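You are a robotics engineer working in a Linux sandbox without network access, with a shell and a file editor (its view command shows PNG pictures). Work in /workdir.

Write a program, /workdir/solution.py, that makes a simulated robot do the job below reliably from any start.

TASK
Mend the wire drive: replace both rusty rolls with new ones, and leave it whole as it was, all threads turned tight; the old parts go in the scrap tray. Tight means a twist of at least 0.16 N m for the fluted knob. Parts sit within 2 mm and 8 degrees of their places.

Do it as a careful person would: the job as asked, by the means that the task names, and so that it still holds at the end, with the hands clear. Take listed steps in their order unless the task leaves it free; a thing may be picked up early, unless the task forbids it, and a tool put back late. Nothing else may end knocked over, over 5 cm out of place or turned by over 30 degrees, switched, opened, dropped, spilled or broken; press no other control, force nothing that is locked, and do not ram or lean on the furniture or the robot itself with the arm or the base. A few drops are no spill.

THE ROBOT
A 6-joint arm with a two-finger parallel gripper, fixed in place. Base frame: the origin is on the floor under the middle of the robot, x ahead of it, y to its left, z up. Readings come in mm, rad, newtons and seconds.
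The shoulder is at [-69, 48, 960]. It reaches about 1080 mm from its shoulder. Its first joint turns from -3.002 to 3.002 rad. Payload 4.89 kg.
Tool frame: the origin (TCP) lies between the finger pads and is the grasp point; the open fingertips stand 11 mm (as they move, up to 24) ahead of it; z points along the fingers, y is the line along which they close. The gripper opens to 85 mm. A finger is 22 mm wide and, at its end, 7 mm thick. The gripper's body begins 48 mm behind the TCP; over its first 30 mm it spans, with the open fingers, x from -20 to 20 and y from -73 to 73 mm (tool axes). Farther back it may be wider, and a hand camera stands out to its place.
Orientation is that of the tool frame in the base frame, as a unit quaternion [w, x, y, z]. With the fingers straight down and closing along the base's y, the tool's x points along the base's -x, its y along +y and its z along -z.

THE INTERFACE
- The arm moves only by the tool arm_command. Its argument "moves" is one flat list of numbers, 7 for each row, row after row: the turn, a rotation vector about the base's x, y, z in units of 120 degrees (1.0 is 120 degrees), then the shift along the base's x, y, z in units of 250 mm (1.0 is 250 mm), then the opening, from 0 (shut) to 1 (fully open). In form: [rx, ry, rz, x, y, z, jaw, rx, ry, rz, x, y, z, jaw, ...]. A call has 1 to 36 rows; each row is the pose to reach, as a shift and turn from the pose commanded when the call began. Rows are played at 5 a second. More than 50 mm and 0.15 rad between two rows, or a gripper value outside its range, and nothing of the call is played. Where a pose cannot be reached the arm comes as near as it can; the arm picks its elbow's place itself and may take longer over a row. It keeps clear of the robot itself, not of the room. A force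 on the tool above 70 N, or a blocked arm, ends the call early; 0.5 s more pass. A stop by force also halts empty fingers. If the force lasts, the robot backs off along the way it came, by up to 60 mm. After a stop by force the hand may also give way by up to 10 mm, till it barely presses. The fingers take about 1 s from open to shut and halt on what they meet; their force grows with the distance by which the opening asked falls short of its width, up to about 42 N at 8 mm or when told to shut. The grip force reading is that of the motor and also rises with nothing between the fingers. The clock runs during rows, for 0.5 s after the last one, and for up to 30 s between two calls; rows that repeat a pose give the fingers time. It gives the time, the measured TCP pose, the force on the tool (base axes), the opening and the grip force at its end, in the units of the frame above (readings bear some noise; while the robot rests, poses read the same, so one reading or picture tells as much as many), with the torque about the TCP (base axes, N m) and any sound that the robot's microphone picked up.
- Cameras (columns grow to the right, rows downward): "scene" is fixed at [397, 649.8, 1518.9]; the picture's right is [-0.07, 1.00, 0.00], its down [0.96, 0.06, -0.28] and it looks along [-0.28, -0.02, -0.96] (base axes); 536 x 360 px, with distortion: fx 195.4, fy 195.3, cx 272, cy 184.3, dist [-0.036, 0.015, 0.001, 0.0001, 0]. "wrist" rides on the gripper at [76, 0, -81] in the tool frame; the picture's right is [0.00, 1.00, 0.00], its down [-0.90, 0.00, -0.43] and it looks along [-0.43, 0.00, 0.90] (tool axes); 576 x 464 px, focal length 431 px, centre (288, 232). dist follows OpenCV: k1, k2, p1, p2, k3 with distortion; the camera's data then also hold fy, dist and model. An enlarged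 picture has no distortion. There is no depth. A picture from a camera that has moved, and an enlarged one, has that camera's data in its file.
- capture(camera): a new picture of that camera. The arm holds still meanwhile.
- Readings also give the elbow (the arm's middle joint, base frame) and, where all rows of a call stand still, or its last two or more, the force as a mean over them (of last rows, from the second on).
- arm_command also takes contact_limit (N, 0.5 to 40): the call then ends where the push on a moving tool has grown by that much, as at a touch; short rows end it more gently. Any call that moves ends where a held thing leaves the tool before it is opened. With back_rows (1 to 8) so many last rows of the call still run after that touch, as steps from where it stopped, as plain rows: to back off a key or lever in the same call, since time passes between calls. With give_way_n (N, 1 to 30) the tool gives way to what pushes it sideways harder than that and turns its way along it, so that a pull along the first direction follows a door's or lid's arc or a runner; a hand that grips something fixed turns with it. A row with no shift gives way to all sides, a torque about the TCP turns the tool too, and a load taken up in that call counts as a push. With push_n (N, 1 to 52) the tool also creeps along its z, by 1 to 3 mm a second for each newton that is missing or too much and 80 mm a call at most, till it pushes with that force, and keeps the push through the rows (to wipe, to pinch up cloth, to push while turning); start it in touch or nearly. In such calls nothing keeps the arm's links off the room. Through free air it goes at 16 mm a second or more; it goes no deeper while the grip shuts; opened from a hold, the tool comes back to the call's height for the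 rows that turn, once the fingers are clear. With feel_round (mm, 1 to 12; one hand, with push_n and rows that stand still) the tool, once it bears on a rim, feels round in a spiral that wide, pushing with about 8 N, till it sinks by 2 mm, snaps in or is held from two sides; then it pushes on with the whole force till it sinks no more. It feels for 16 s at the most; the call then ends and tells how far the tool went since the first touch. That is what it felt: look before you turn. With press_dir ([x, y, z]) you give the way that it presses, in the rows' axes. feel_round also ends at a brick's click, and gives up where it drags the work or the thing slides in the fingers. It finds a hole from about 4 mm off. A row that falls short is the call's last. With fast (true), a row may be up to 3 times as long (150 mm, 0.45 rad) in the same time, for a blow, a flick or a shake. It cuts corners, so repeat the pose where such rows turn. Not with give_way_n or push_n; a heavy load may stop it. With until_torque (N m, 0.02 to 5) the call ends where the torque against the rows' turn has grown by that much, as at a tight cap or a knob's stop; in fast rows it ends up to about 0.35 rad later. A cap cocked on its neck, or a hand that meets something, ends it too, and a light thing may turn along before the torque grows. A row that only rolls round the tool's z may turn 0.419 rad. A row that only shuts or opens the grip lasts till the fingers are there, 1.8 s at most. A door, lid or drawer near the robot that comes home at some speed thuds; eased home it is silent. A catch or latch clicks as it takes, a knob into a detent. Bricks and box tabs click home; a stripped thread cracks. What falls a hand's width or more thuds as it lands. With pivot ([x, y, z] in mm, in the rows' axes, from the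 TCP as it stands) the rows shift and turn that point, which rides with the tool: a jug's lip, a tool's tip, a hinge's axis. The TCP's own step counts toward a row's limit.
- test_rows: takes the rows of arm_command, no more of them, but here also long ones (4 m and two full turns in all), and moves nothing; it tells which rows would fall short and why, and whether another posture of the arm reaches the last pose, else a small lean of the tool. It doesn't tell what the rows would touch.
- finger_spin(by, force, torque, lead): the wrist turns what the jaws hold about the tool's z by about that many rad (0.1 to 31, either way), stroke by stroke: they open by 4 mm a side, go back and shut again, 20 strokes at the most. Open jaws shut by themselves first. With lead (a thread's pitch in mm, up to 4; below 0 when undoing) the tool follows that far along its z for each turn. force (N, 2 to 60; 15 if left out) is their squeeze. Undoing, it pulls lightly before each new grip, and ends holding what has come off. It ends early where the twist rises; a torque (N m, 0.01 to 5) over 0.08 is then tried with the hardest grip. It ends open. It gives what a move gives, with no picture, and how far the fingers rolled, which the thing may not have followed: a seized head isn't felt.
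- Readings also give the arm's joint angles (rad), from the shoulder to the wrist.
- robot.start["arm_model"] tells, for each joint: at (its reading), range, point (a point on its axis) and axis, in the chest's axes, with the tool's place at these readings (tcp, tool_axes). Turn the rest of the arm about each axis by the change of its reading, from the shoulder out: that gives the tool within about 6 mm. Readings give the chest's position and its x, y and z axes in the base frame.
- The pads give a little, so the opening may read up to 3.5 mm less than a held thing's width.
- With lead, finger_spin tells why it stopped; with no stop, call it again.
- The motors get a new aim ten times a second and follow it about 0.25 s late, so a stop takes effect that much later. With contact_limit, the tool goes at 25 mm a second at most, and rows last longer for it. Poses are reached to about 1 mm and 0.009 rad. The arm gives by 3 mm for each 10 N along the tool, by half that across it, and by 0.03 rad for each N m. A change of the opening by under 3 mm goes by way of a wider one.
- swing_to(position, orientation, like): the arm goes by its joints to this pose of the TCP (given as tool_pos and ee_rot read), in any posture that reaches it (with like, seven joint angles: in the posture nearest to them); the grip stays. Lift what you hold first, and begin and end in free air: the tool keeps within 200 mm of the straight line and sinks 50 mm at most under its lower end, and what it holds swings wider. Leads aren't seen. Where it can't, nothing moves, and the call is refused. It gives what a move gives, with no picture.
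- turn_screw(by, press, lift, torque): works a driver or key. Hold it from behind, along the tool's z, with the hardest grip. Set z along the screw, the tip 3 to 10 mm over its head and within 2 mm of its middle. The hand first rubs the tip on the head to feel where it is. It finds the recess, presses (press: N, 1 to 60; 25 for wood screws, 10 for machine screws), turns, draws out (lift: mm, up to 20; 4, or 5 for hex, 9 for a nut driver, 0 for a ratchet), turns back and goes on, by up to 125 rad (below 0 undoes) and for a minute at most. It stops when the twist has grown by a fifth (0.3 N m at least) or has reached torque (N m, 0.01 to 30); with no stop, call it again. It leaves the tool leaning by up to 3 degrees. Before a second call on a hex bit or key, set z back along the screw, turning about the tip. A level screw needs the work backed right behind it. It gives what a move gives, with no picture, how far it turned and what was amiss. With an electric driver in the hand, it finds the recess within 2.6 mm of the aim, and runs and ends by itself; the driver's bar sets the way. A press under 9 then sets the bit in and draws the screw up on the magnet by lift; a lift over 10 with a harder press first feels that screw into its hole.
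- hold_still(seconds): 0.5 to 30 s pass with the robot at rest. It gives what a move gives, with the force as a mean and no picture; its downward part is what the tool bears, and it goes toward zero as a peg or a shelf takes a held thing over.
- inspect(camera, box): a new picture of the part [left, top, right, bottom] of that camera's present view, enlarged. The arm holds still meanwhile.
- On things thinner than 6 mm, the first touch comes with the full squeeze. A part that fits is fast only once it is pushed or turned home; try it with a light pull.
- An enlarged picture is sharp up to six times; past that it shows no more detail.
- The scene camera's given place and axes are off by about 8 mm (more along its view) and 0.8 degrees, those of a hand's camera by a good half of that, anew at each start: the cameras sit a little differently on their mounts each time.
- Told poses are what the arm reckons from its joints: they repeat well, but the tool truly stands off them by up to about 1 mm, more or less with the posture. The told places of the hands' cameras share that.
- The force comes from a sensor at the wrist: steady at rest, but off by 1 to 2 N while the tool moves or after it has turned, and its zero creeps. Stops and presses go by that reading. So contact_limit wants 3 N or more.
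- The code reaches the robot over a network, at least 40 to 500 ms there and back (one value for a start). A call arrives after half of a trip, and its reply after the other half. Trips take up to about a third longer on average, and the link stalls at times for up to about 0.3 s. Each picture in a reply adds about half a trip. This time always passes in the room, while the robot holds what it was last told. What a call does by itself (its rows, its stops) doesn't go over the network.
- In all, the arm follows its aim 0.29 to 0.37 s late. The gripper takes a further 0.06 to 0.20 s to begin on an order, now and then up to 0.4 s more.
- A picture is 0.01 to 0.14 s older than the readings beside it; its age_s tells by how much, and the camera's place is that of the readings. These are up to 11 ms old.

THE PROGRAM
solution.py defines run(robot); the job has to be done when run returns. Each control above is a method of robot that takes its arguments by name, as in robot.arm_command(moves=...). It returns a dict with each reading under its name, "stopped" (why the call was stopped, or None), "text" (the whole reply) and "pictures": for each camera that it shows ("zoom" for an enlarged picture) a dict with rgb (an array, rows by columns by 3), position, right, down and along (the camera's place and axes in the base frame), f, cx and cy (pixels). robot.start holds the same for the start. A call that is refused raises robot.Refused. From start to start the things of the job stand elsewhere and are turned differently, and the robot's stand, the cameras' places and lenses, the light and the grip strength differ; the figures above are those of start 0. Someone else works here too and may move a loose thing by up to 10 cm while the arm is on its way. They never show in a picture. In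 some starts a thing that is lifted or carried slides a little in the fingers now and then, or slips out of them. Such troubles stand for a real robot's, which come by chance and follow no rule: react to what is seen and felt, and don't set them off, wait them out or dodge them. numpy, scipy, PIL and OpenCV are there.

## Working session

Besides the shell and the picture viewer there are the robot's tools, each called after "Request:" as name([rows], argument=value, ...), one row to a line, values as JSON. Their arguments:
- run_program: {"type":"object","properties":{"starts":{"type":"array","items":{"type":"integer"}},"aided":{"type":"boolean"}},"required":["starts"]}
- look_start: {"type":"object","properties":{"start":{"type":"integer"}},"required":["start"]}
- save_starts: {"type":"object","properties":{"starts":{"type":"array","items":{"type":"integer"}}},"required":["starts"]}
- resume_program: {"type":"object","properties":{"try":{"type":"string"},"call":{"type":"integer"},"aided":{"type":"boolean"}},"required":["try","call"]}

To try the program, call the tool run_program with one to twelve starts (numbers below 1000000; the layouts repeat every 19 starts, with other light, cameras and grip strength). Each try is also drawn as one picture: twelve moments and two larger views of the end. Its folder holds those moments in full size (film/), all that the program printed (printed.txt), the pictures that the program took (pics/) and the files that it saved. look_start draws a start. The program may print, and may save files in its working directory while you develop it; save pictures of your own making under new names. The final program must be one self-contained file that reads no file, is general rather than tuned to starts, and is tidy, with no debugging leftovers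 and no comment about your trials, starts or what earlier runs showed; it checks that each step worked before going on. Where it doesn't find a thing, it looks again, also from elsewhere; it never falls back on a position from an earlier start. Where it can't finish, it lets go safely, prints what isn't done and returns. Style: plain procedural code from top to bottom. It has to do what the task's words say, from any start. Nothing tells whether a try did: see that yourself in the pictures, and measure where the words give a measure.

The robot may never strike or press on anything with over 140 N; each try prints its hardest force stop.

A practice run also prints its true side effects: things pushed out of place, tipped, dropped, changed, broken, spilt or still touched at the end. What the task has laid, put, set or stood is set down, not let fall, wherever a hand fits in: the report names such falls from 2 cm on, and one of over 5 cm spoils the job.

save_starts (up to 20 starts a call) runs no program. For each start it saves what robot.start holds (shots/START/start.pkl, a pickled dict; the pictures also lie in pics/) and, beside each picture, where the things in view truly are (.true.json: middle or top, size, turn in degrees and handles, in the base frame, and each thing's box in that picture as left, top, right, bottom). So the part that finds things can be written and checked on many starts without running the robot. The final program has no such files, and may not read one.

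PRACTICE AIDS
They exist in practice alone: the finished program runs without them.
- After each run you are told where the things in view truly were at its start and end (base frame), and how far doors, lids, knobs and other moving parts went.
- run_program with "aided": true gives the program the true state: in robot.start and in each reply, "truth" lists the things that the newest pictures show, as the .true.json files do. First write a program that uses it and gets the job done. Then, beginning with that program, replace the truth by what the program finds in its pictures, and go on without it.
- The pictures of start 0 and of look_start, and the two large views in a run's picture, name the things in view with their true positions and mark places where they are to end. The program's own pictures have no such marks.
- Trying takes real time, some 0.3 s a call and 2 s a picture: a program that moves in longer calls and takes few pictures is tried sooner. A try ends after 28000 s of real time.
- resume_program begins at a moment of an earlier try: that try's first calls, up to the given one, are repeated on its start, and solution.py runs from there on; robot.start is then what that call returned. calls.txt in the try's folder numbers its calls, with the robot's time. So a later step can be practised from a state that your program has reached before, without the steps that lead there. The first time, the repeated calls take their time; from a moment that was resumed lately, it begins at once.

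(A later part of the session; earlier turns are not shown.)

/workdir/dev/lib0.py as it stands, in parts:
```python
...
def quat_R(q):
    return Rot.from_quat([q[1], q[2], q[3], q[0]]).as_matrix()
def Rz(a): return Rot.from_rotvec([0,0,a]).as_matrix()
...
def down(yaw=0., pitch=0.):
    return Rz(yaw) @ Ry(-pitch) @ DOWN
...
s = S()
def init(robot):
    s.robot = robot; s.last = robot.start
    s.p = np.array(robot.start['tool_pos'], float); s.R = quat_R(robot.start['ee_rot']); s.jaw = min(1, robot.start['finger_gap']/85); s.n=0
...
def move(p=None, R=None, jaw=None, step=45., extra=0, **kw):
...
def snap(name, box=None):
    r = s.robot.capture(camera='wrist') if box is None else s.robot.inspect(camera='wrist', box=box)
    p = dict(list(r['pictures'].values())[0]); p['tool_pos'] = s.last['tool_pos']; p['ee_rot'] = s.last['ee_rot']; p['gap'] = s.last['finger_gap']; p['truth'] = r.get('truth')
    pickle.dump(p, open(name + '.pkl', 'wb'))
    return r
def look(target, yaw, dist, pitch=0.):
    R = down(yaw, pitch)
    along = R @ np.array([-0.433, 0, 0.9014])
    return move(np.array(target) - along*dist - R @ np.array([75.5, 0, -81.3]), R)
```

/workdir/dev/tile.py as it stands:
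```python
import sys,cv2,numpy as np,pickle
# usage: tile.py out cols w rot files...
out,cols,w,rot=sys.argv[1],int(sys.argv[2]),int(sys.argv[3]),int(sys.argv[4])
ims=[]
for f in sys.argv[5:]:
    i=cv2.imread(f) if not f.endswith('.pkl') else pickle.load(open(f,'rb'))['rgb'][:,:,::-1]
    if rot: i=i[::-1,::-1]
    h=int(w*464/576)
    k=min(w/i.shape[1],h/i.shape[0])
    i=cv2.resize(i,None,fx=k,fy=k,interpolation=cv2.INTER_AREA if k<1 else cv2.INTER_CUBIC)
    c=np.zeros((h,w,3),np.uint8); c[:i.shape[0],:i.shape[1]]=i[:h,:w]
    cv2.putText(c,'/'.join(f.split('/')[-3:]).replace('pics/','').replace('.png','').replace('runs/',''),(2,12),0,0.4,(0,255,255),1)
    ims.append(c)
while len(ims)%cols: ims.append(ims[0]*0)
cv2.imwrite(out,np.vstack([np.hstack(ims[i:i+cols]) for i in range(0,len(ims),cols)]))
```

View /workdir/pics/a.png

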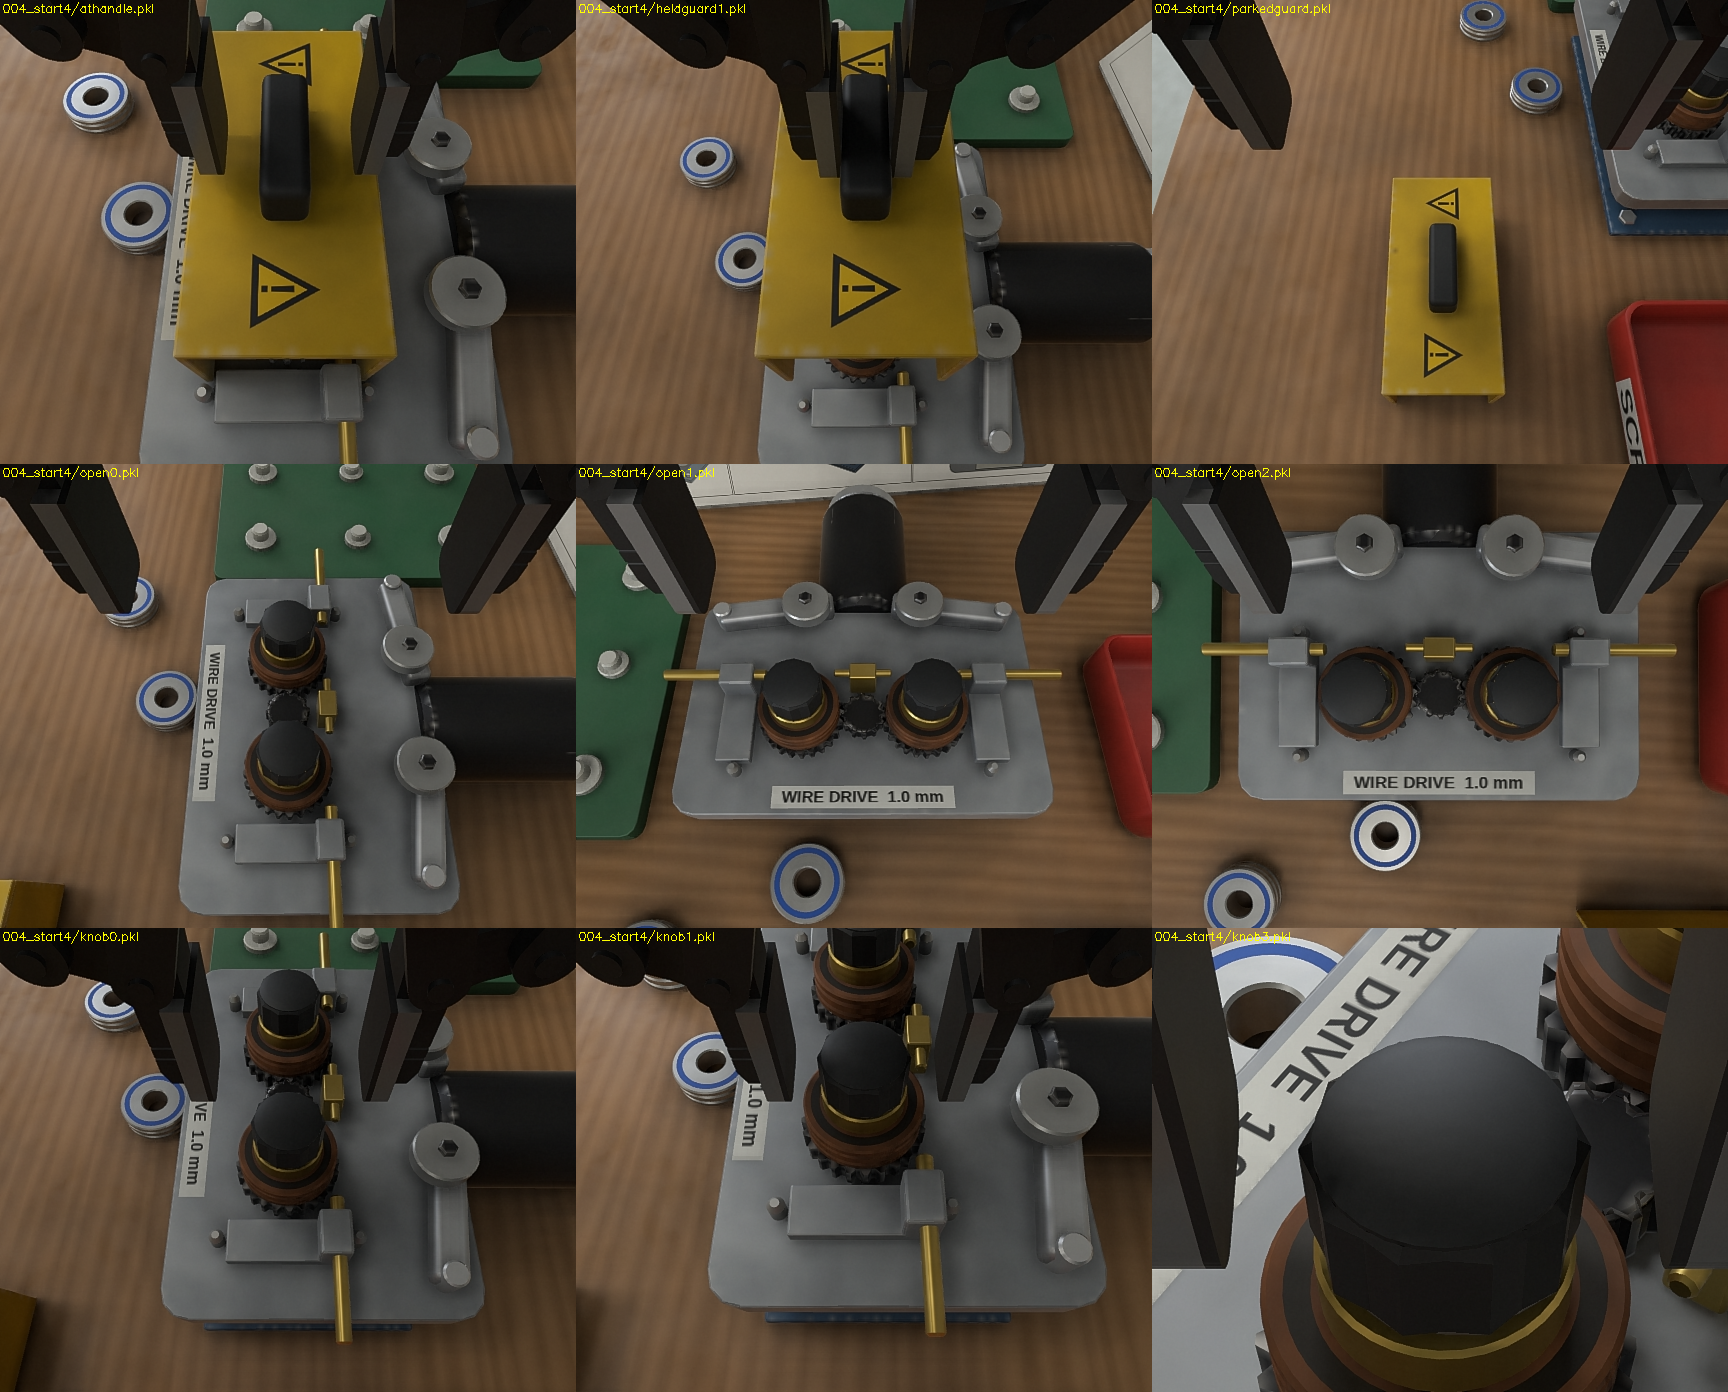

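```bash
cd /workdir && cat >> dev/lib0.py <<'EOF'
def brief(r, tag=''):
    extra = [l[:200] for l in r['text'].split('\n') if not l.startswith(('t:','tool_pos','ee_rot','contact_force','torque','finger_gap','grip_force','joint','elbow','chest','mean force'))]
    R = quat_R(r['ee_rot']); yaw = np.degrees(np.arctan2(-R[1,0], -R[0,0]))
    print(tag, 't', r.get('t'), r.get('tool_pos'), 'yaw %.1f' % yaw, 'F', r.get('mean force', r.get('contact_force')), 'T', r.get('torque'), 'gap', r.get('finger_gap'), r.get('grip_force'), extra)
def sync(r):
    s.last = r; s.p = np.array(r['tool_pos'], float); s.R = quat_R(r['ee_rot'])
def tr(r, *names):
    print('   truth', [(t['name'], t['centre'], t['yaw'], t['tilt']) for t in r['truth'] if any(n in t['name'] for n in names) and 'centre' in t])
EOF
cat > dev/e3.py <<'EOF'
def run(robot):
    init(robot)
    H = np.pi/2
    r = robot.finger_spin(by=-31, lead=-1.25); brief(r, 'spin'); sync(r)
    s.jaw = 0
    tr(snap('k0'), 'knob')
    brief(move(s.p + [0,0,15], step=3), 'lift')
    tr(snap('k1', [200,220,376,400]), 'knob')
    move([535,338,890], down(H))
    snap('k2')
    move([400,330,890]); move([400,330,775])
    brief(move([400,330,760], step=2, contact_limit=4), 'set')
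    move(jaw=0.5); move([400,330,810]); tr(snap('k3'), 'knob')
    move([400,330,890]); move([535,338,890]); move([535,338,860]); snap('c0',[200,170,376,350])
    brief(move([535,338,835]), 'at collar')
    brief(move(jaw=0), 'shut')
    brief(move([535,338,860], step=3), 'lift')
    tr(snap('c1',[200,190,376,370]), 'collar')
    move([535,338,890]); move([350,330,890]); move([350,330,775])
    brief(move([350,330,760], step=2, contact_limit=4), 'set')
    move(jaw=0.65); move([350,330,810]); tr(snap('c2'), 'collar')
    move([350,330,890]); move([535,338,890])
    brief(move([535,338,822.5]), 'at roll')
    brief(move(jaw=0), 'shut')
    brief(move([535,338,860], step=3), 'lift')
    tr(snap('r1',[170,150,406,390]), 'rusty')
    move([535,338,890]); move([540,170,890]); move([540,170,780])
    brief(move([540,170,760], step=2, contact_limit=4), 'set')
    move(jaw=0.6); move([540,170,890], jaw=0.6); tr(snap('r2'), 'rusty')
    move([535,290,890], jaw=1)
    look([535,338,810], H, 170, np.radians(30)); snap('shaft0', [218,176,358,288])
    look([535,338,810], H, 170); snap('shaft1', [218,176,358,288])
EOF
cat dev/lib0.py dev/e3.py > solution.py
```

```text
(no output)
```

Request:
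resume_program(try="runs/004_start4", call=66, aided=true)

```text
start 4: the program ran to its end; ended at 338 s after 115 calls; force stops 5, the hardest at 89 N; side effects: none; picture: runs/005_start4/film.png
truly, at the start (base frame, mm): new roll middle [419.0, 481.0, 746.0], turned -6.0 degrees; new roll middle [457.0, 400.0, 746.0], turned -112.0 degrees; brass collar middle [535.0, 338.0, 814.0], turned -90.0 degrees; roll guard middle [535.0, 370.0, 824.0], turned -90.0 degrees; rusty roll middle [535.0, 338.0, 804.0], turned -90.0 degrees; roll scrap top [540.0, 140.0, 744.0], turned -90.0 degrees; scrap tray middle [540.0, 140.0, 757.0], turned -90.0 degrees; leaflet middle [859.0, 388.0, 873.0], turned -84.0 degrees
truly, at the end (base frame, mm): new roll middle [419.0, 481.0, 746.0], turned -6.0 degrees; brass collar middle [535.0, 402.0, 814.0], turned -90.0 degrees; new roll middle [457.0, 400.0, 746.0], turned -112.0 degrees; brass collar middle [535.0, 338.0, 814.0], turned -98.0 degrees; fluted knob middle [535.0, 402.0, 826.0], turned -90.0 degrees; fluted knob middle [535.0, 338.0, 830.0], turned 145.0 degrees; roll guard middle [378.0, 217.0, 774.0], turned -90.0 degrees; rusty roll middle [535.0, 402.0, 804.0], turned -90.0 degrees; rusty roll middle [535.0, 338.0, 804.0], turned -93.0 degrees; scrap tray middle [536.0, 114.0, 757.0], turned -87.0 degrees; green roll board middle [590.0, 609.0, 752.0], turned -90.0 degrees; leaflet middle [859.0, 388.0, 873.0], turned -84.0 degrees
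 40.9 0.0 ['fingers rolled: -13.439', 'strokes: 5']
   truth [('fluted knob', [535.0, 402.0, 826.0], -90.0, 0), ('fluted knob', [535.0, 338.0, 831.0], 173.0, 0)]
lift t 205.9 [533.5, 338.8, 856.0] yaw 172.4 F [2.7, 1.7, -23.1] T [0.18, -0.04, -0.05] gap 26.9 27.9 []
   truth [('fluted knob', [535.0, 402.0, 826.0], -90.0, 0), ('fluted knob', [535.0, 338.0, 831.0], 173.0, 0)]
set t 212.7 [400.2, 329.9, 763.7] yaw 155.9 F [0.1, 0.1, 0.7] T [0.0, 0.0, 0.0] gap 0.0 16.6 ["stopped in row 8: the force on the tool changed by as much as was asked; the commanded pose now lies on the row's line, as far along as the tool got"]
   truth [('fluted knob', [535.0, 338.0, 831.0], 168.0, 0)]
at collar t 220.2 [535.0, 338.0, 834.7] yaw 155.9 F [0.0, 0.4, -0.1] T [-0.05, -0.01, 0.0] gap 42.3 0.2 []
shut t 221.5 [535.1, 338.1, 834.9] yaw 155.9 F [0.24, 1.06, 0.21] T [-0.12, -0.02, -0.01] gap 26.9 27.9 []
lift t 224.1 [534.1, 338.4, 849.2] yaw 155.9 F [1.0, 3.1, -17.9] T [-0.04, 0.19, -0.03] gap 26.0 25.7 []
   truth [('brass collar', [535.0, 338.0, 814.0], -96.0, 0)]
set t 230.1 [350.8, 329.1, 763.8] yaw 156.0 F [0.0, -0.3, 0.4] T [0.04, 0.01, 0.01] gap 0.0 21.4 ['stops so far: 1, the hardest at 70 N', "stopped in row 8: the force on the tool changed by as much as was asked; the commanded pose now lies on the row's line, as far along as the tool got"]
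   truth [('brass collar', [535.0, 338.0, 814.0], -96.0, 0)]
at roll t 237.4 [535.1, 338.4, 827.8] yaw 156.0 F [0.4, 0.0, 0.0] T [0.02, 0.05, -0.01] gap 55.7 0.0 ['stops so far: 2, the hardest at 70 N', 'stopped in row 2: the force on the tool passed its limit at 70 N (the readings are from after the stop); the commanded pose is now the measured one']
shut t 238.7 [535.3, 338.4, 828.9] yaw 156.0 F [-0.32, 0.33, 2.19] T [-0.05, 0.0, 0.0] gap 39.5 27.5 ['stops so far: 2, the hardest at 70 N']
lift t 241.6 [534.3, 338.5, 843.7] yaw 156.0 F [8.7, 7.4, -40.2] T [0.04, -0.17, -0.02] gap 26.0 27.5 ['stops so far: 2, the hardest at 70 N']
   truth [('rusty roll', [535.0, 402.0, 804.0], -90.0, 0), ('rusty roll', [535.0, 338.0, 804.0], -93.0, 0)]
set t 329.7 [539.2, 230.2, 792.5] yaw 155.9 F [-0.2, 0.2, -0.3] T [-0.02, -0.03, 0.0] gap 0.0 22.9 ['stops so far: 5, the hardest at 89 N', "stopped in row 3: the force on the tool changed by as much as was asked; the commanded pose now lies on the row's line, as far along as the tool got"]
   truth [('rusty roll', [535.0, 402.0, 804.0], -90.0, 0), ('rusty roll', [535.0, 338.0, 804.0], -93.0, 0)]
```

```bash
cd /workdir; P=$(ls -d runs/* | tail -1); echo $P; head -8 $P/printed.txt | cut -c1-420;  python3 dev/tile.py pics/a.png 3 500 1 $P/{k1,k3,c0,c1,c2,r1,r2,shaft0,shaft1}.pkl
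```

```text
runs/005_start4
spin t 204.0 [534.3, 338.9, 851.1] yaw 172.4 F [-0.75, -0.95, 0.41] T [0.19, 0.03, -0.02] gap 40.9 0.0 ['fingers rolled: -13.439', 'strokes: 5']
   truth [('fluted knob', [535.0, 402.0, 826.0], -90.0, 0), ('fluted knob', [535.0, 338.0, 831.0], 173.0, 0)]
lift t 205.9 [533.5, 338.8, 856.0] yaw 172.4 F [2.7, 1.7, -23.1] T [0.18, -0.04, -0.05] gap 26.9 27.9 []
   truth [('fluted knob', [535.0, 402.0, 826.0], -90.0, 0), ('fluted knob', [535.0, 338.0, 831.0], 173.0, 0)]
set t 212.7 [400.2, 329.9, 763.7] yaw 155.9 F [0.1, 0.1, 0.7] T [0.0, 0.0, 0.0] gap 0.0 16.6 ["stopped in row 8: the force on the tool changed by as much as was asked; the commanded pose now lies on the row's line, as far along as the tool got"]
   truth [('fluted knob', [535.0, 338.0, 831.0], 168.0, 0)]
at collar t 220.2 [535.0, 338.0, 834.7] yaw 155.9 F [0.0, 0.4, -0.1] T [-0.05, -0.01, 0.0] gap 42.3 0.2 []
shut t 221.5 [535.1, 338.1, 834.9] yaw 155.9 F [0.24, 1.06, 0.21] T [-0.12, -0.02, -0.01] gap 26.9 27.9 []
```

View /workdir/pics/a.png

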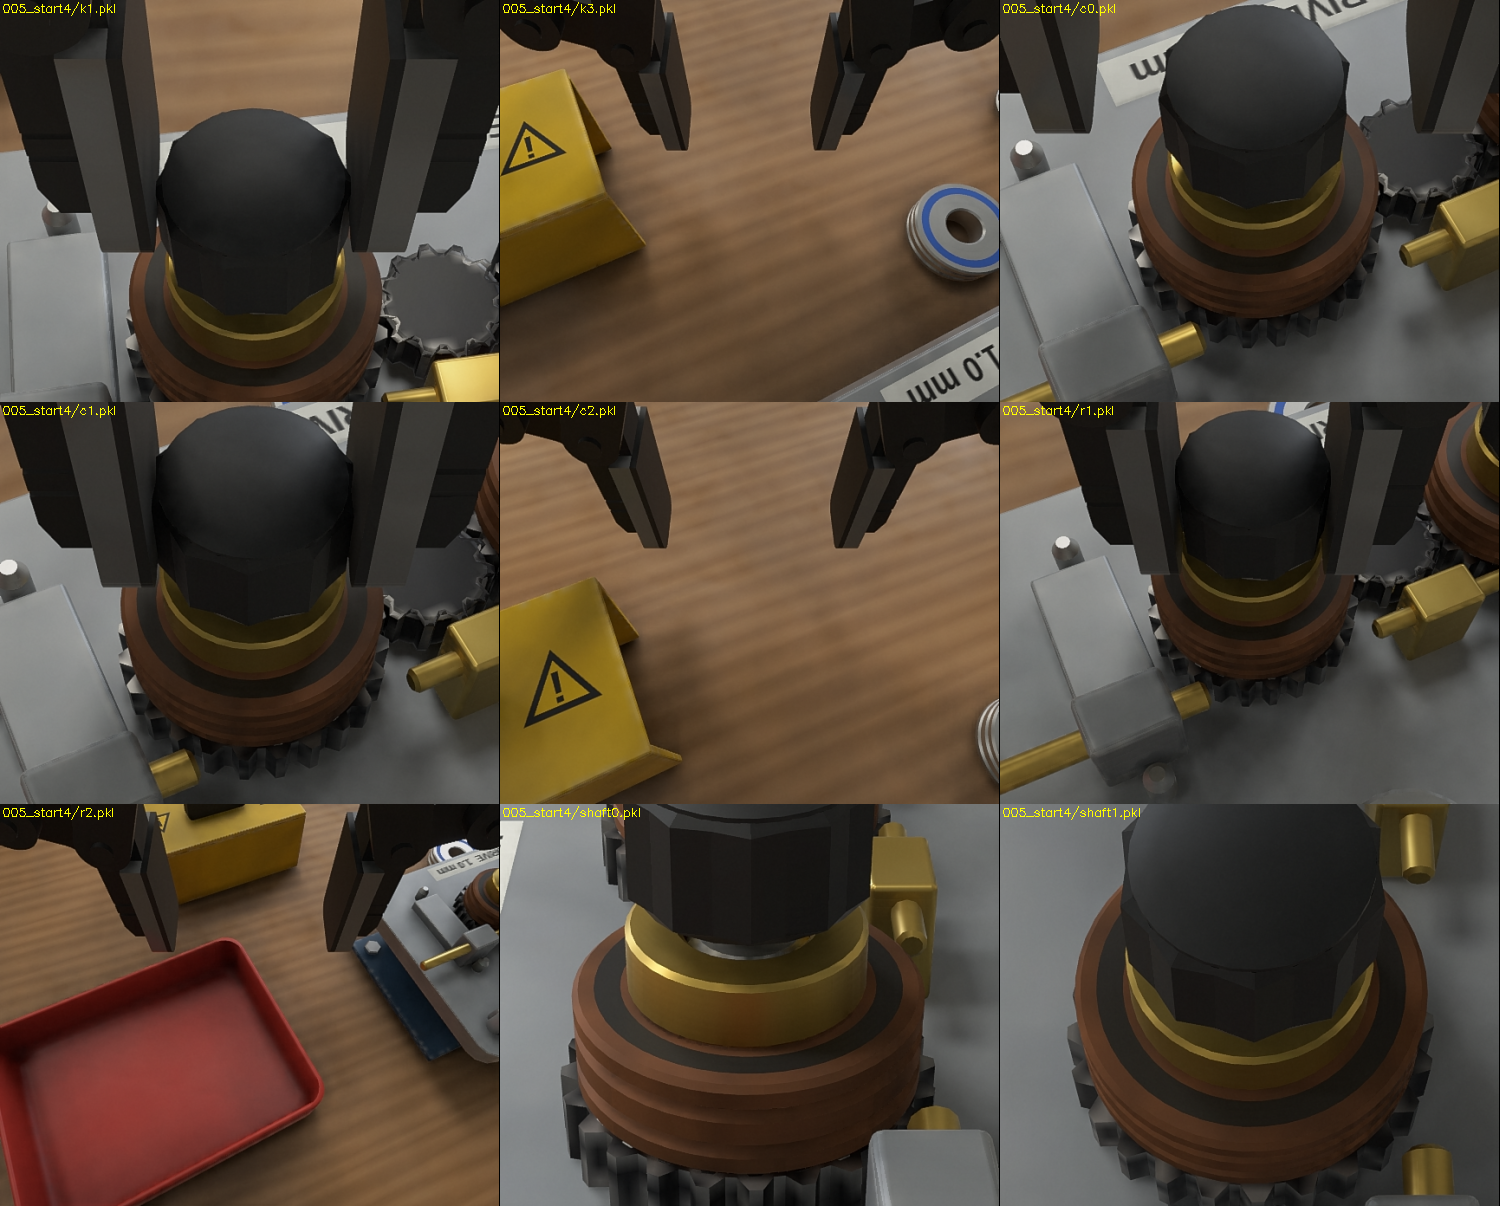

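```bash
cd /workdir && cat >> dev/lib0.py <<'EOF'
def play(rows, **kw):
    flat = []
    for yaw, dz, jaw in rows:
        flat += [0, 0, yaw/np.radians(120), 0, 0, dz/250, jaw]
    r = s.robot.arm_command(moves=[float(v) for v in flat], **kw)
    s.p = s.p + [0,0,rows[-1][1]]; s.R = Rz(rows[-1][0]) @ s.R; s.jaw = rows[-1][2]; s.last = r
    if r['stopped']: sync(r)
    return r
def roll_rows(a, b, dz, jaw, step=0.41):
    n = int(max(1, np.ceil(abs(b-a)/step)))
    return [(a+(b-a)*i/n, dz, jaw) for i in range(1, n+1)]
def fine(p, R, n=3):
    for i in range(n):
        sync(s.last); r = move(p, R); print('   fine', np.round(np.array(r['tool_pos'])-p, 2), np.round(Rot.from_matrix(quat_R(r['ee_rot'])@R.T).as_rotvec(),4))
def ok(r):
    if r['stopped']: brief(r, 'ABORT'); raise SystemExit
    return r
EOF
cat > dev/e3.py <<'EOF'
def run(robot):
    init(robot)
    H = np.pi/2
    fine(np.array([535,338,847.]), down(H), 4)
    for k in range(8):
        back = s.last['joint angles'][6] - 2.8
        brief(ok(play(roll_rows(0, back, 0, 35/85) + [(back, 0, 0)])), 'grip')
        brief(ok(play(roll_rows(0, 5.6, 0, 0) + [(5.6, 1.1, 0)]*2)), 'turn')
        f0 = s.last['contact_force'][2]
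        r = play([(0, 1, 0), (0, 2, 0), (0, 2, 0), (0, 2, 0)]); brief(r, 'pull')
        if r['contact_force'][2] - f0 > -2.5: break
        play([(0, -2, 0), (0, -2, 35/85)])
    else: return
    brief(ok(move(s.p + [0,0,15], step=3, contact_limit=6)), 'lift')
    tr(snap('k1', [200,220,376,400]), 'knob')
    move([535,338,890]); a = s.last['joint angles'][6] + 1.18; play(roll_rows(0, a, 0, 0))
    move([535,338,890], down(H))
    move([400,330,890]); move([400,330,775])
    brief(move([400,330,760], step=2, contact_limit=4), 'set')
    move(jaw=0.5); move([400,330,810]); tr(snap('k3'), 'knob')
    move([400,330,890]); move([535,338,890]); move([535,338,860]); snap('c0',[200,170,376,350])
    brief(ok(move([535,338,835], contact_limit=6)), 'at collar')
    brief(move(jaw=0), 'shut')
    brief(ok(move([535,338,860], step=3, contact_limit=15)), 'lift')
    tr(snap('c1',[200,190,376,370]), 'collar')
    move([535,338,890]); move([350,330,890]); move([350,330,775])
    brief(move([350,330,760], step=2, contact_limit=4), 'set')
    move(jaw=0.65); move([350,330,810]); tr(snap('c2'), 'collar')
    move([350,330,890]); move([535,338,890]); move([535,338,840])
    brief(ok(move([535,338,822.5], contact_limit=6)), 'at roll')
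    brief(move(jaw=0), 'shut')
    brief(ok(move([535,338,860], step=3, contact_limit=15)), 'lift')
    tr(snap('r1',[170,150,406,390]), 'rusty')
    move([535,338,890]); move([540,170,890]); move([540,170,780])
    brief(move([540,170,760], step=2, contact_limit=4), 'set')
    move(jaw=0.6); move([540,170,890], jaw=0.6); tr(snap('r2'), 'rusty')
    move([535,290,890], jaw=1)
    look([535,338,810], H, 170, np.radians(30)); snap('shaft0', [218,176,358,288])
    look([535,338,810], H, 170); snap('shaft1', [218,176,358,288])
EOF
cat dev/lib0.py dev/e3.py > solution.py
```

```text
(no output)
```

Request:
resume_program(try="runs/004_start4", call=66, aided=true)

```text
start 4: the program ran to its end; ended at 180 s after 16 calls; force stops 0; side effects: roll knob is still touched; picture: runs/006_start4/film.png
truly, at the start (base frame, mm): new roll middle [419.0, 481.0, 746.0], turned -6.0 degrees; new roll middle [457.0, 400.0, 746.0], turned -112.0 degrees; brass collar middle [535.0, 338.0, 814.0], turned -90.0 degrees; roll guard middle [535.0, 370.0, 824.0], turned -90.0 degrees; rusty roll middle [535.0, 338.0, 804.0], turned -90.0 degrees; roll scrap top [540.0, 140.0, 744.0], turned -90.0 degrees; scrap tray middle [540.0, 140.0, 757.0], turned -90.0 degrees; leaflet middle [859.0, 388.0, 873.0], turned -84.0 degrees
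truly, at the end (base frame, mm): new roll middle [419.0, 481.0, 746.0], turned -6.0 degrees; brass collar middle [535.0, 402.0, 814.0], turned -90.0 degrees; new roll middle [457.0, 400.0, 746.0], turned -112.0 degrees; brass collar middle [535.0, 338.0, 814.0], turned -90.0 degrees; fluted knob middle [535.0, 402.0, 826.0], turned -90.0 degrees; fluted knob middle [535.0, 338.0, 831.0], turned 5.0 degrees; roll guard middle [381.0, 230.0, 774.0], turned -90.0 degrees; rusty roll middle [535.0, 402.0, 804.0], turned -90.0 degrees; rusty roll middle [535.0, 338.0, 804.0], turned -90.0 degrees; scrap tray middle [540.0, 140.0, 757.0], turned -90.0 degrees; green roll board middle [590.0, 609.0, 752.0], turned -90.0 degrees; leaflet middle [859.0, 388.0, 873.0], turned -84.0 degrees
   fine [-0.3  0.2  0.3] [0.     0.0028 0.    ]
   fine [-0.1  0.2  0.3] [-0.     -0.0057  0.0028]
   fine [-0.3  0.2 -0.8] [0.     0.0028 0.0014]
   fine [ 0.8 -0.9  0.1] [0.     0.0028 0.0014]
grip t 149.8 [534.4, 338.7, 847.8] yaw -138.7 F [-0.9, 7.2, -4.2] T [-0.37, -0.07, 0.02] gap 26.9 27.9 []
turn t 153.7 [534.5, 338.4, 848.7] yaw -178.2 F [-3.3, 2.8, 0.7] T [0.03, 0.05, -0.05] gap 26.3 28.0 []
pull t 155.2 [534.6, 338.4, 848.7] yaw -178.1 F [-2.36, 2.87, -3.62] T [-0.08, 0.07, -0.02] gap 26.3 28.5 []
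grip t 161.7 [534.5, 338.9, 848.7] yaw -138.1 F [-0.2, 5.6, -5.0] T [-0.34, -0.11, 0.0] gap 26.3 28.1 []
turn t 165.6 [534.7, 338.5, 849.5] yaw -177.4 F [-3.9, 3.1, 1.0] T [0.05, -0.04, -0.04] gap 26.3 27.7 []
pull t 167.2 [534.7, 338.5, 849.5] yaw -177.4 F [-2.57, 2.96, -3.48] T [0.1, 0.04, -0.05] gap 26.3 27.9 []
grip t 173.0 [534.4, 338.7, 850.0] yaw -138.2 F [1.1, 5.0, -4.7] T [-0.3, 0.09, 0.03] gap 26.9 27.8 []
turn t 177.0 [534.7, 338.4, 851.0] yaw -177.5 F [-3.3, 2.3, 0.8] T [0.07, 0.0, -0.05] gap 26.9 27.8 []
pull t 178.5 [534.7, 338.5, 851.0] yaw -177.5 F [-2.79, 2.59, -1.73] T [0.1, 0.05, -0.03] gap 26.9 27.5 []
ABORT t 179.6 [534.7, 338.5, 851.0] yaw -177.5 F [-2.6, 4.0, -0.6] T [-0.1, 0.02, 0.0] gap 26.9 27.9 ["stopped in row 3: the force on the tool changed by as much as was asked; the commanded pose now lies on the row's line, as far along as the tool got"]
```

```bash
cd /workdir; P=$(ls -d runs/* | tail -1); echo $P; head -24 $P/printed.txt | cut -c1-300;  python3 dev/tile.py pics/a.png 3 500 1 $P/{k1,k3,c0,c1,c2,r1,r2,shaft0,shaft1}.pkl
```

```text
runs/006_start4
   fine [-0.3  0.2  0.3] [0.     0.0028 0.    ]
   fine [-0.1  0.2  0.3] [-0.     -0.0057  0.0028]
   fine [-0.3  0.2 -0.8] [0.     0.0028 0.0014]
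   fine [ 0.8 -0.9  0.1] [0.     0.0028 0.0014]
grip t 149.8 [534.4, 338.7, 847.8] yaw -138.7 F [-0.9, 7.2, -4.2] T [-0.37, -0.07, 0.02] gap 26.9 27.9 []
turn t 153.7 [534.5, 338.4, 848.7] yaw -178.2 F [-3.3, 2.8, 0.7] T [0.03, 0.05, -0.05] gap 26.3 28.0 []
pull t 155.2 [534.6, 338.4, 848.7] yaw -178.1 F [-2.36, 2.87, -3.62] T [-0.08, 0.07, -0.02] gap 26.3 28.5 []
grip t 161.7 [534.5, 338.9, 848.7] yaw -138.1 F [-0.2, 5.6, -5.0] T [-0.34, -0.11, 0.0] gap 26.3 28.1 []
turn t 165.6 [534.7, 338.5, 849.5] yaw -177.4 F [-3.9, 3.1, 1.0] T [0.05, -0.04, -0.04] gap 26.3 27.7 []
pull t 167.2 [534.7, 338.5, 849.5] yaw -177.4 F [-2.57, 2.96, -3.48] T [0.1, 0.04, -0.05] gap 26.3 27.9 []
grip t 173.0 [534.4, 338.7, 850.0] yaw -138.2 F [1.1, 5.0, -4.7] T [-0.3, 0.09, 0.03] gap 26.9 27.8 []
turn t 177.0 [534.7, 338.4, 851.0] yaw -177.5 F [-3.3, 2.3, 0.8] T [0.07, 0.0, -0.05] gap 26.9 27.8 []
pull t 178.5 [534.7, 338.5, 851.0] yaw -177.5 F [-2.79, 2.59, -1.73] T [0.1, 0.05, -0.03] gap 26.9 27.5 []
ABORT t 179.6 [534.7, 338.5, 851.0] yaw -177.5 F [-2.6, 4.0, -0.6] T [-0.1, 0.02, 0.0] gap 26.9 27.9 ["stopped in row 3: the force on the tool changed by as much as was asked; the commanded pose now lies on the row's line, as far along as the tool got"]Traceback (most recent call last):
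  File "/workdir/dev/tile.py", line 6, in <module>
    i=cv2.imread(f) if not f.endswith('.pkl') else pickle.load(open(f,'rb'))['rgb'][:,:,::-1]
                                                               ~~~~^^^^^^^^
FileNotFoundError: [Errno 2] No such file or directory: 'runs/006_start4/k1.pkl'
```

```bash
cd /workdir && python3 - <<'EOF'
t=open('dev/e3.py').read()
t=t.replace("    fine(np.array([535,338,847.]), down(H), 4)\n","    move([534.5,338.4,847.], down(H))\n")
t=t.replace("f0 = s.last['contact_force'][2]","f0 = s.last['tool_pos'][2]")
t=t.replace("play([(0, 1, 0), (0, 2, 0), (0, 2, 0), (0, 2, 0)])","play([(0, 1.5, 0), (0, 3, 0), (0, 3, 0)])")
t=t.replace("if r['contact_force'][2] - f0 > -2.5: break","if r['tool_pos'][2] - f0 > 1.5: break")
t=t.replace("play([(0, -2, 0), (0, -2, 35/85)])","play([(0, -3, 0), (0, -3, 35/85)])")
t+='''    move([450,250,900], down(H))
    rng = np.random.default_rng(0)
    for d in [(0,0,-10)]*4+[(0,0,-2)]*4+[(0.3,0,-2)]*3+[(0,0,0)]*2+[(0.3,0,0)]*4+[(-0.3,0,0)]*4+[(0,0.3,0)]*3+[(0,-0.3,0)]*3+[(0,0,10)]*2:
        r = move(s.p + d); print(d, np.round(np.array(r['tool_pos'])-s.p, 2), np.round(Rot.from_matrix(quat_R(r['ee_rot'])@s.R.T).as_rotvec(),4))
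'''
open('dev/e3.py','w').write(t)
EOF
cat dev/lib0.py dev/e3.py > solution.py
```

```text
(no output)
```

Request:
resume_program(try="runs/004_start4", call=66, aided=true)

```text
start 4: the program ran to its end; ended at 280 s after 95 calls; force stops 0; side effects: none; picture: runs/007_start4/film.png
truly, at the start (base frame, mm): new roll middle [419.0, 481.0, 746.0], turned -6.0 degrees; new roll middle [457.0, 400.0, 746.0], turned -112.0 degrees; brass collar middle [535.0, 338.0, 814.0], turned -90.0 degrees; roll guard middle [535.0, 370.0, 824.0], turned -90.0 degrees; rusty roll middle [535.0, 338.0, 804.0], turned -90.0 degrees; roll scrap top [540.0, 140.0, 744.0], turned -90.0 degrees; scrap tray middle [540.0, 140.0, 757.0], turned -90.0 degrees; leaflet middle [859.0, 388.0, 873.0], turned -84.0 degrees
truly, at the end (base frame, mm): new roll middle [419.0, 481.0, 746.0], turned -6.0 degrees; new roll middle [457.0, 400.0, 746.0], turned -112.0 degrees; brass collar middle [351.0, 330.0, 744.0], turned -90.0 degrees; fluted knob middle [535.0, 402.0, 826.0], turned -90.0 degrees; fluted knob middle [404.0, 331.0, 748.0], turned -165.0 degrees; roll guard middle [381.0, 230.0, 774.0], turned -90.0 degrees; rusty roll middle [535.0, 402.0, 804.0], turned -90.0 degrees; rusty roll middle [541.0, 170.0, 750.0], turned -90.0 degrees; roll scrap top [540.0, 140.0, 744.0], turned -90.0 degrees; scrap tray middle [540.0, 140.0, 757.0], turned -90.0 degrees; green roll board middle [590.0, 609.0, 752.0], turned -90.0 degrees; leaflet middle [859.0, 388.0, 873.0], turned -84.0 degrees
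ed pose now lies on the row's line, as far along as the tool got"]
   truth [('brass collar', [351.0, 330.0, 744.0], -90.0, 0)]
at roll t 233.9 [535.2, 338.5, 822.8] yaw 90.2 F [0.1, 0.4, -0.2] T [-0.06, 0.02, -0.02] gap 54.9 0.0 []
shut t 235.2 [534.2, 338.4, 822.7] yaw 90.2 F [-1.15, -0.08, 0.0] T [0.06, 0.11, -0.01] gap 40.0 28.3 []
lift t 238.6 [534.7, 338.4, 859.8] yaw 90.2 F [-0.1, 0.1, -1.7] T [-0.03, -0.03, -0.02] gap 40.0 27.7 []
   truth [('rusty roll', [535.0, 402.0, 804.0], -90.0, 0), ('rusty roll', [535.0, 338.0, 841.0], -90.0, 0)]
set t 244.7 [540.1, 170.1, 768.6] yaw 90.2 F [-0.1, 0.6, 0.1] T [-0.07, -0.01, 0.01] gap 40.0 27.9 ["stopped in row 8: the force on the tool changed by as much as was asked; the commanded pose now lies on the row's line, as far along as the tool got"]
   truth [('rusty roll', [535.0, 402.0, 804.0], -90.0, 0), ('rusty roll', [541.0, 170.0, 750.0], -90.0, 0)]
(0, 0, -10) [-0.2  0.4  0.3] [ 0.0042 -0.0014 -0.0014]
(0, 0, -10) [-0.4  0.6  0.2] [ 0.0042 -0.0014 -0.0014]
(0, 0, -10) [-0.4  0.1  0.3] [ 0.0042 -0.0014 -0.0014]
(0, 0, -10) [-0.4  0.3  0.2] [ 0.0042 -0.0014 -0.0014]
(0, 0, -2) [-0.4  0.4  0.2] [ 0.0042 -0.0014 -0.0014]
(0, 0, -2) [-0.3  0.3  0. ] [ 0.0042 -0.0014 -0.0014]
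(0, 0, -2) [-0.3  0.3  0. ] [ 0.0042 -0.0014 -0.0014]
(0, 0, -2) [-0.4  0.1  0.1] [ 0.0042 -0.0014 -0.0014]
(0.3, 0, -2) [-0.8  0.3 -0.1] [ 0.0042 -0.0014 -0.0014]
(0.3, 0, -2) [ 0.   0.4 -0.1] [ 0.0042 -0.0014 -0.0014]
(0.3, 0, -2) [-0.3  0.2 -0.2] [ 0.0042 -0.0014 -0.0014]
(0, 0, 0) [-0.3  0.2 -0.1] [ 0.0042 -0.0014 -0.0014]
(0, 0, 0) [-0.3  0.2 -0.1] [ 0.0042 -0.0014 -0.0014]
(0.3, 0, 0) [-0.6  0.2 -0.1] [ 0.0042 -0.0014 -0.0014]
(0.3, 0, 0) [0.1 0.1 0. ] [ 0.0042 -0.0014 -0.0014]
(0.3, 0, 0) [-0.3  0.1  0. ] [ 0.0042 -0.0014 -0.0014]
(0.3, 0, 0) [-0.6  0.1  0. ] [ 0.0042 -0.0014 -0.0014]
(-0.3, 0, 0) [-0.3  0.1  0. ] [ 0.0042 -0.0014 -0.0014]
(-0.3, 0, 0) [-0.   0.1  0. ] [ 0.0042 -0.0014 -0.0014]
(-0.3, 0, 0) [0.3 0.1 0. ] [ 0.0042 -0.0014 -0.0014]
(-0.3, 0, 0) [-0.4  0.3  0. ] [ 0.0042 -0.0014 -0.0014]
(0, 0.3, 0) [-0.4  0.   0.1] [ 0.0042 -0.0014 -0.0014]
(0, 0.3, 0) [-0.4 -0.3  0.1] [ 0.0042 -0.0014 -0.0014]
(0, 0.3, 0) [-0.5  0.5 -0.1] [ 0.0042 -0.0014 -0.0014]
(0, -0.3, 0) [-0.3 -0.4 -0.1] [ 0.0042 -0.0014 -0.0014]
(0, -0.3, 0) [-0.3 -0.1 -0.1] [ 0.0042 -0.0014 -0.0014]
(0, -0.3, 0) [-0.3  0.2 -0.1] [ 0.0042 -0.0014 -0.0014]
(0, 0, 10) [-0.3  0.3  0.2] [ 0.0042 -0.0014 -0.0014]
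(0, 0, 10) [-0.6  0.4  0.4] [ 0.0042 -0.0014 -0.0014]
```

```bash
cd /workdir; P=$(ls -d runs/* | tail -1); echo $P; head -40 $P/printed.txt | cut -c1-220;  python3 dev/tile.py pics/a.png 3 500 1 $P/{k1,k3,c0,c1,c2,r1,r2,shaft0,shaft1}.pkl
```

```text
runs/007_start4
grip t 147.0 [534.1, 338.6, 847.3] yaw -138.5 F [2.5, 3.5, -5.5] T [-0.38, -0.1, 0.0] gap 26.9 27.7 []
turn t 150.9 [534.0, 338.4, 848.3] yaw -177.3 F [-0.6, -0.8, 0.4] T [0.1, 0.0, -0.05] gap 26.9 27.7 []
pull t 152.2 [534.0, 338.4, 848.3] yaw -177.3 F [-0.1, -0.6, -8.2] T [0.12, -0.02, -0.03] gap 26.9 27.8 []
grip t 158.7 [534.2, 338.6, 848.4] yaw -138.3 F [1.4, 4.1, -5.4] T [-0.32, -0.14, -0.02] gap 26.3 27.9 []
turn t 162.6 [534.1, 338.4, 849.6] yaw -177.6 F [-0.4, -0.7, 0.5] T [0.12, 0.03, -0.04] gap 26.3 27.7 []
pull t 164.0 [534.1, 338.4, 849.6] yaw -177.6 F [0.3, -0.6, -8.4] T [0.12, 0.01, -0.05] gap 26.3 26.9 []
grip t 169.8 [534.0, 338.5, 849.6] yaw -138.4 F [1.3, 3.8, -5.5] T [-0.39, -0.17, 0.01] gap 26.9 27.9 []
turn t 173.7 [534.0, 338.4, 850.6] yaw -177.3 F [-0.1, -0.7, 0.8] T [0.14, 0.09, -0.02] gap 26.9 27.9 []
pull t 175.1 [534.1, 338.4, 850.6] yaw -177.3 F [0.0, -0.5, -8.3] T [0.1, -0.02, -0.02] gap 26.9 27.4 []
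grip t 181.1 [534.1, 338.5, 850.5] yaw -138.2 F [1.9, 3.7, -5.3] T [-0.41, -0.14, 0.0] gap 26.9 28.0 []
turn t 185.1 [534.1, 338.7, 851.7] yaw -177.4 F [-0.9, -0.2, 0.6] T [0.09, -0.03, -0.02] gap 26.9 28.4 []
pull t 186.4 [534.1, 338.7, 851.7] yaw -177.4 F [-0.1, -0.7, -7.8] T [0.14, -0.04, -0.01] gap 26.9 27.7 []
grip t 192.4 [534.3, 339.0, 851.8] yaw -138.1 F [1.8, 4.5, -5.4] T [-0.43, -0.09, -0.01] gap 26.0 27.9 []
turn t 196.4 [534.6, 338.3, 852.7] yaw -177.4 F [-0.7, -0.5, 0.7] T [0.07, -0.01, -0.03] gap 26.0 27.9 []
pull t 197.7 [534.3, 338.3, 855.9] yaw -177.4 F [-0.3, -0.7, 0.2] T [0.11, 0.05, -0.03] gap 26.0 28.2 []
lift t 199.4 [534.4, 338.4, 870.6] yaw -177.4 F [0.0, 0.0, -0.5] T [-0.01, -0.01, 0.0] gap 26.0 27.6 []
   truth [('fluted knob', [535.0, 402.0, 826.0], -90.0, 0), ('fluted knob', [535.0, 338.0, 851.0], -72.0, 0)]
set t 207.7 [399.9, 330.2, 767.4] yaw 90.2 F [0.2, -0.3, 0.8] T [0.03, 0.03, 0.01] gap 26.0 27.6 ["stopped in row 6: the force on the tool changed by as much as was asked; the commanded pose now lies on the row's line, a
   truth [('fluted knob', [535.0, 402.0, 826.0], -90.0, 0), ('fluted knob', [401.0, 331.0, 748.0], -165.0, 0)]
at collar t 215.6 [535.2, 337.7, 834.8] yaw 90.2 F [0.4, -0.3, 0.2] T [0.03, 0.04, 0.02] gap 42.3 0.0 []
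shut t 217.1 [534.3, 337.8, 834.7] yaw 90.2 F [-1.16, -0.24, 0.24] T [0.04, 0.05, 0.0] gap 26.9 28.1 []
lift t 219.6 [534.7, 337.9, 860.3] yaw 90.2 F [-0.4, -0.4, -0.8] T [0.05, -0.05, -0.04] gap 26.9 27.9 []
   truth [('brass collar', [536.0, 338.0, 840.0], -90.0, 0)]
set t 225.9 [350.2, 329.6, 764.7] yaw 90.2 F [0.7, 0.0, 0.3] T [0.01, 0.09, 0.0] gap 26.9 28.3 ["stopped in row 8: the force on the tool changed by as much as was asked; the commanded pose now lies on the row's line, as 
   truth [('brass collar', [351.0, 330.0, 744.0], -90.0, 0)]
at roll t 233.9 [535.2, 338.5, 822.8] yaw 90.2 F [0.1, 0.4, -0.2] T [-0.06, 0.02, -0.02] gap 54.9 0.0 []
shut t 235.2 [534.2, 338.4, 822.7] yaw 90.2 F [-1.15, -0.08, 0.0] T [0.06, 0.11, -0.01] gap 40.0 28.3 []
lift t 238.6 [534.7, 338.4, 859.8] yaw 90.2 F [-0.1, 0.1, -1.7] T [-0.03, -0.03, -0.02] gap 40.0 27.7 []
   truth [('rusty roll', [535.0, 402.0, 804.0], -90.0, 0), ('rusty roll', [535.0, 338.0, 841.0], -90.0, 0)]
set t 244.7 [540.1, 170.1, 768.6] yaw 90.2 F [-0.1, 0.6, 0.1] T [-0.07, -0.01, 0.01] gap 40.0 27.9 ["stopped in row 8: the force on the tool changed by as much as was asked; the commanded pose now lies on the row's line,
   truth [('rusty roll', [535.0, 402.0, 804.0], -90.0, 0), ('rusty roll', [541.0, 170.0, 750.0], -90.0, 0)]
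(0, 0, -10) [-0.2  0.4  0.3] [ 0.0042 -0.0014 -0.0014]
(0, 0, -10) [-0.4  0.6  0.2] [ 0.0042 -0.0014 -0.0014]
(0, 0, -10) [-0.4  0.1  0.3] [ 0.0042 -0.0014 -0.0014]
(0, 0, -10) [-0.4  0.3  0.2] [ 0.0042 -0.0014 -0.0014]
(0, 0, -2) [-0.4  0.4  0.2] [ 0.0042 -0.0014 -0.0014]
(0, 0, -2) [-0.3  0.3  0. ] [ 0.0042 -0.0014 -0.0014]
(0, 0, -2) [-0.3  0.3  0. ] [ 0.0042 -0.0014 -0.0014]
(0, 0, -2) [-0.4  0.1  0.1] [ 0.0042 -0.0014 -0.0014]
(0.3, 0, -2) [-0.8  0.3 -0.1] [ 0.0042 -0.0014 -0.0014]
```

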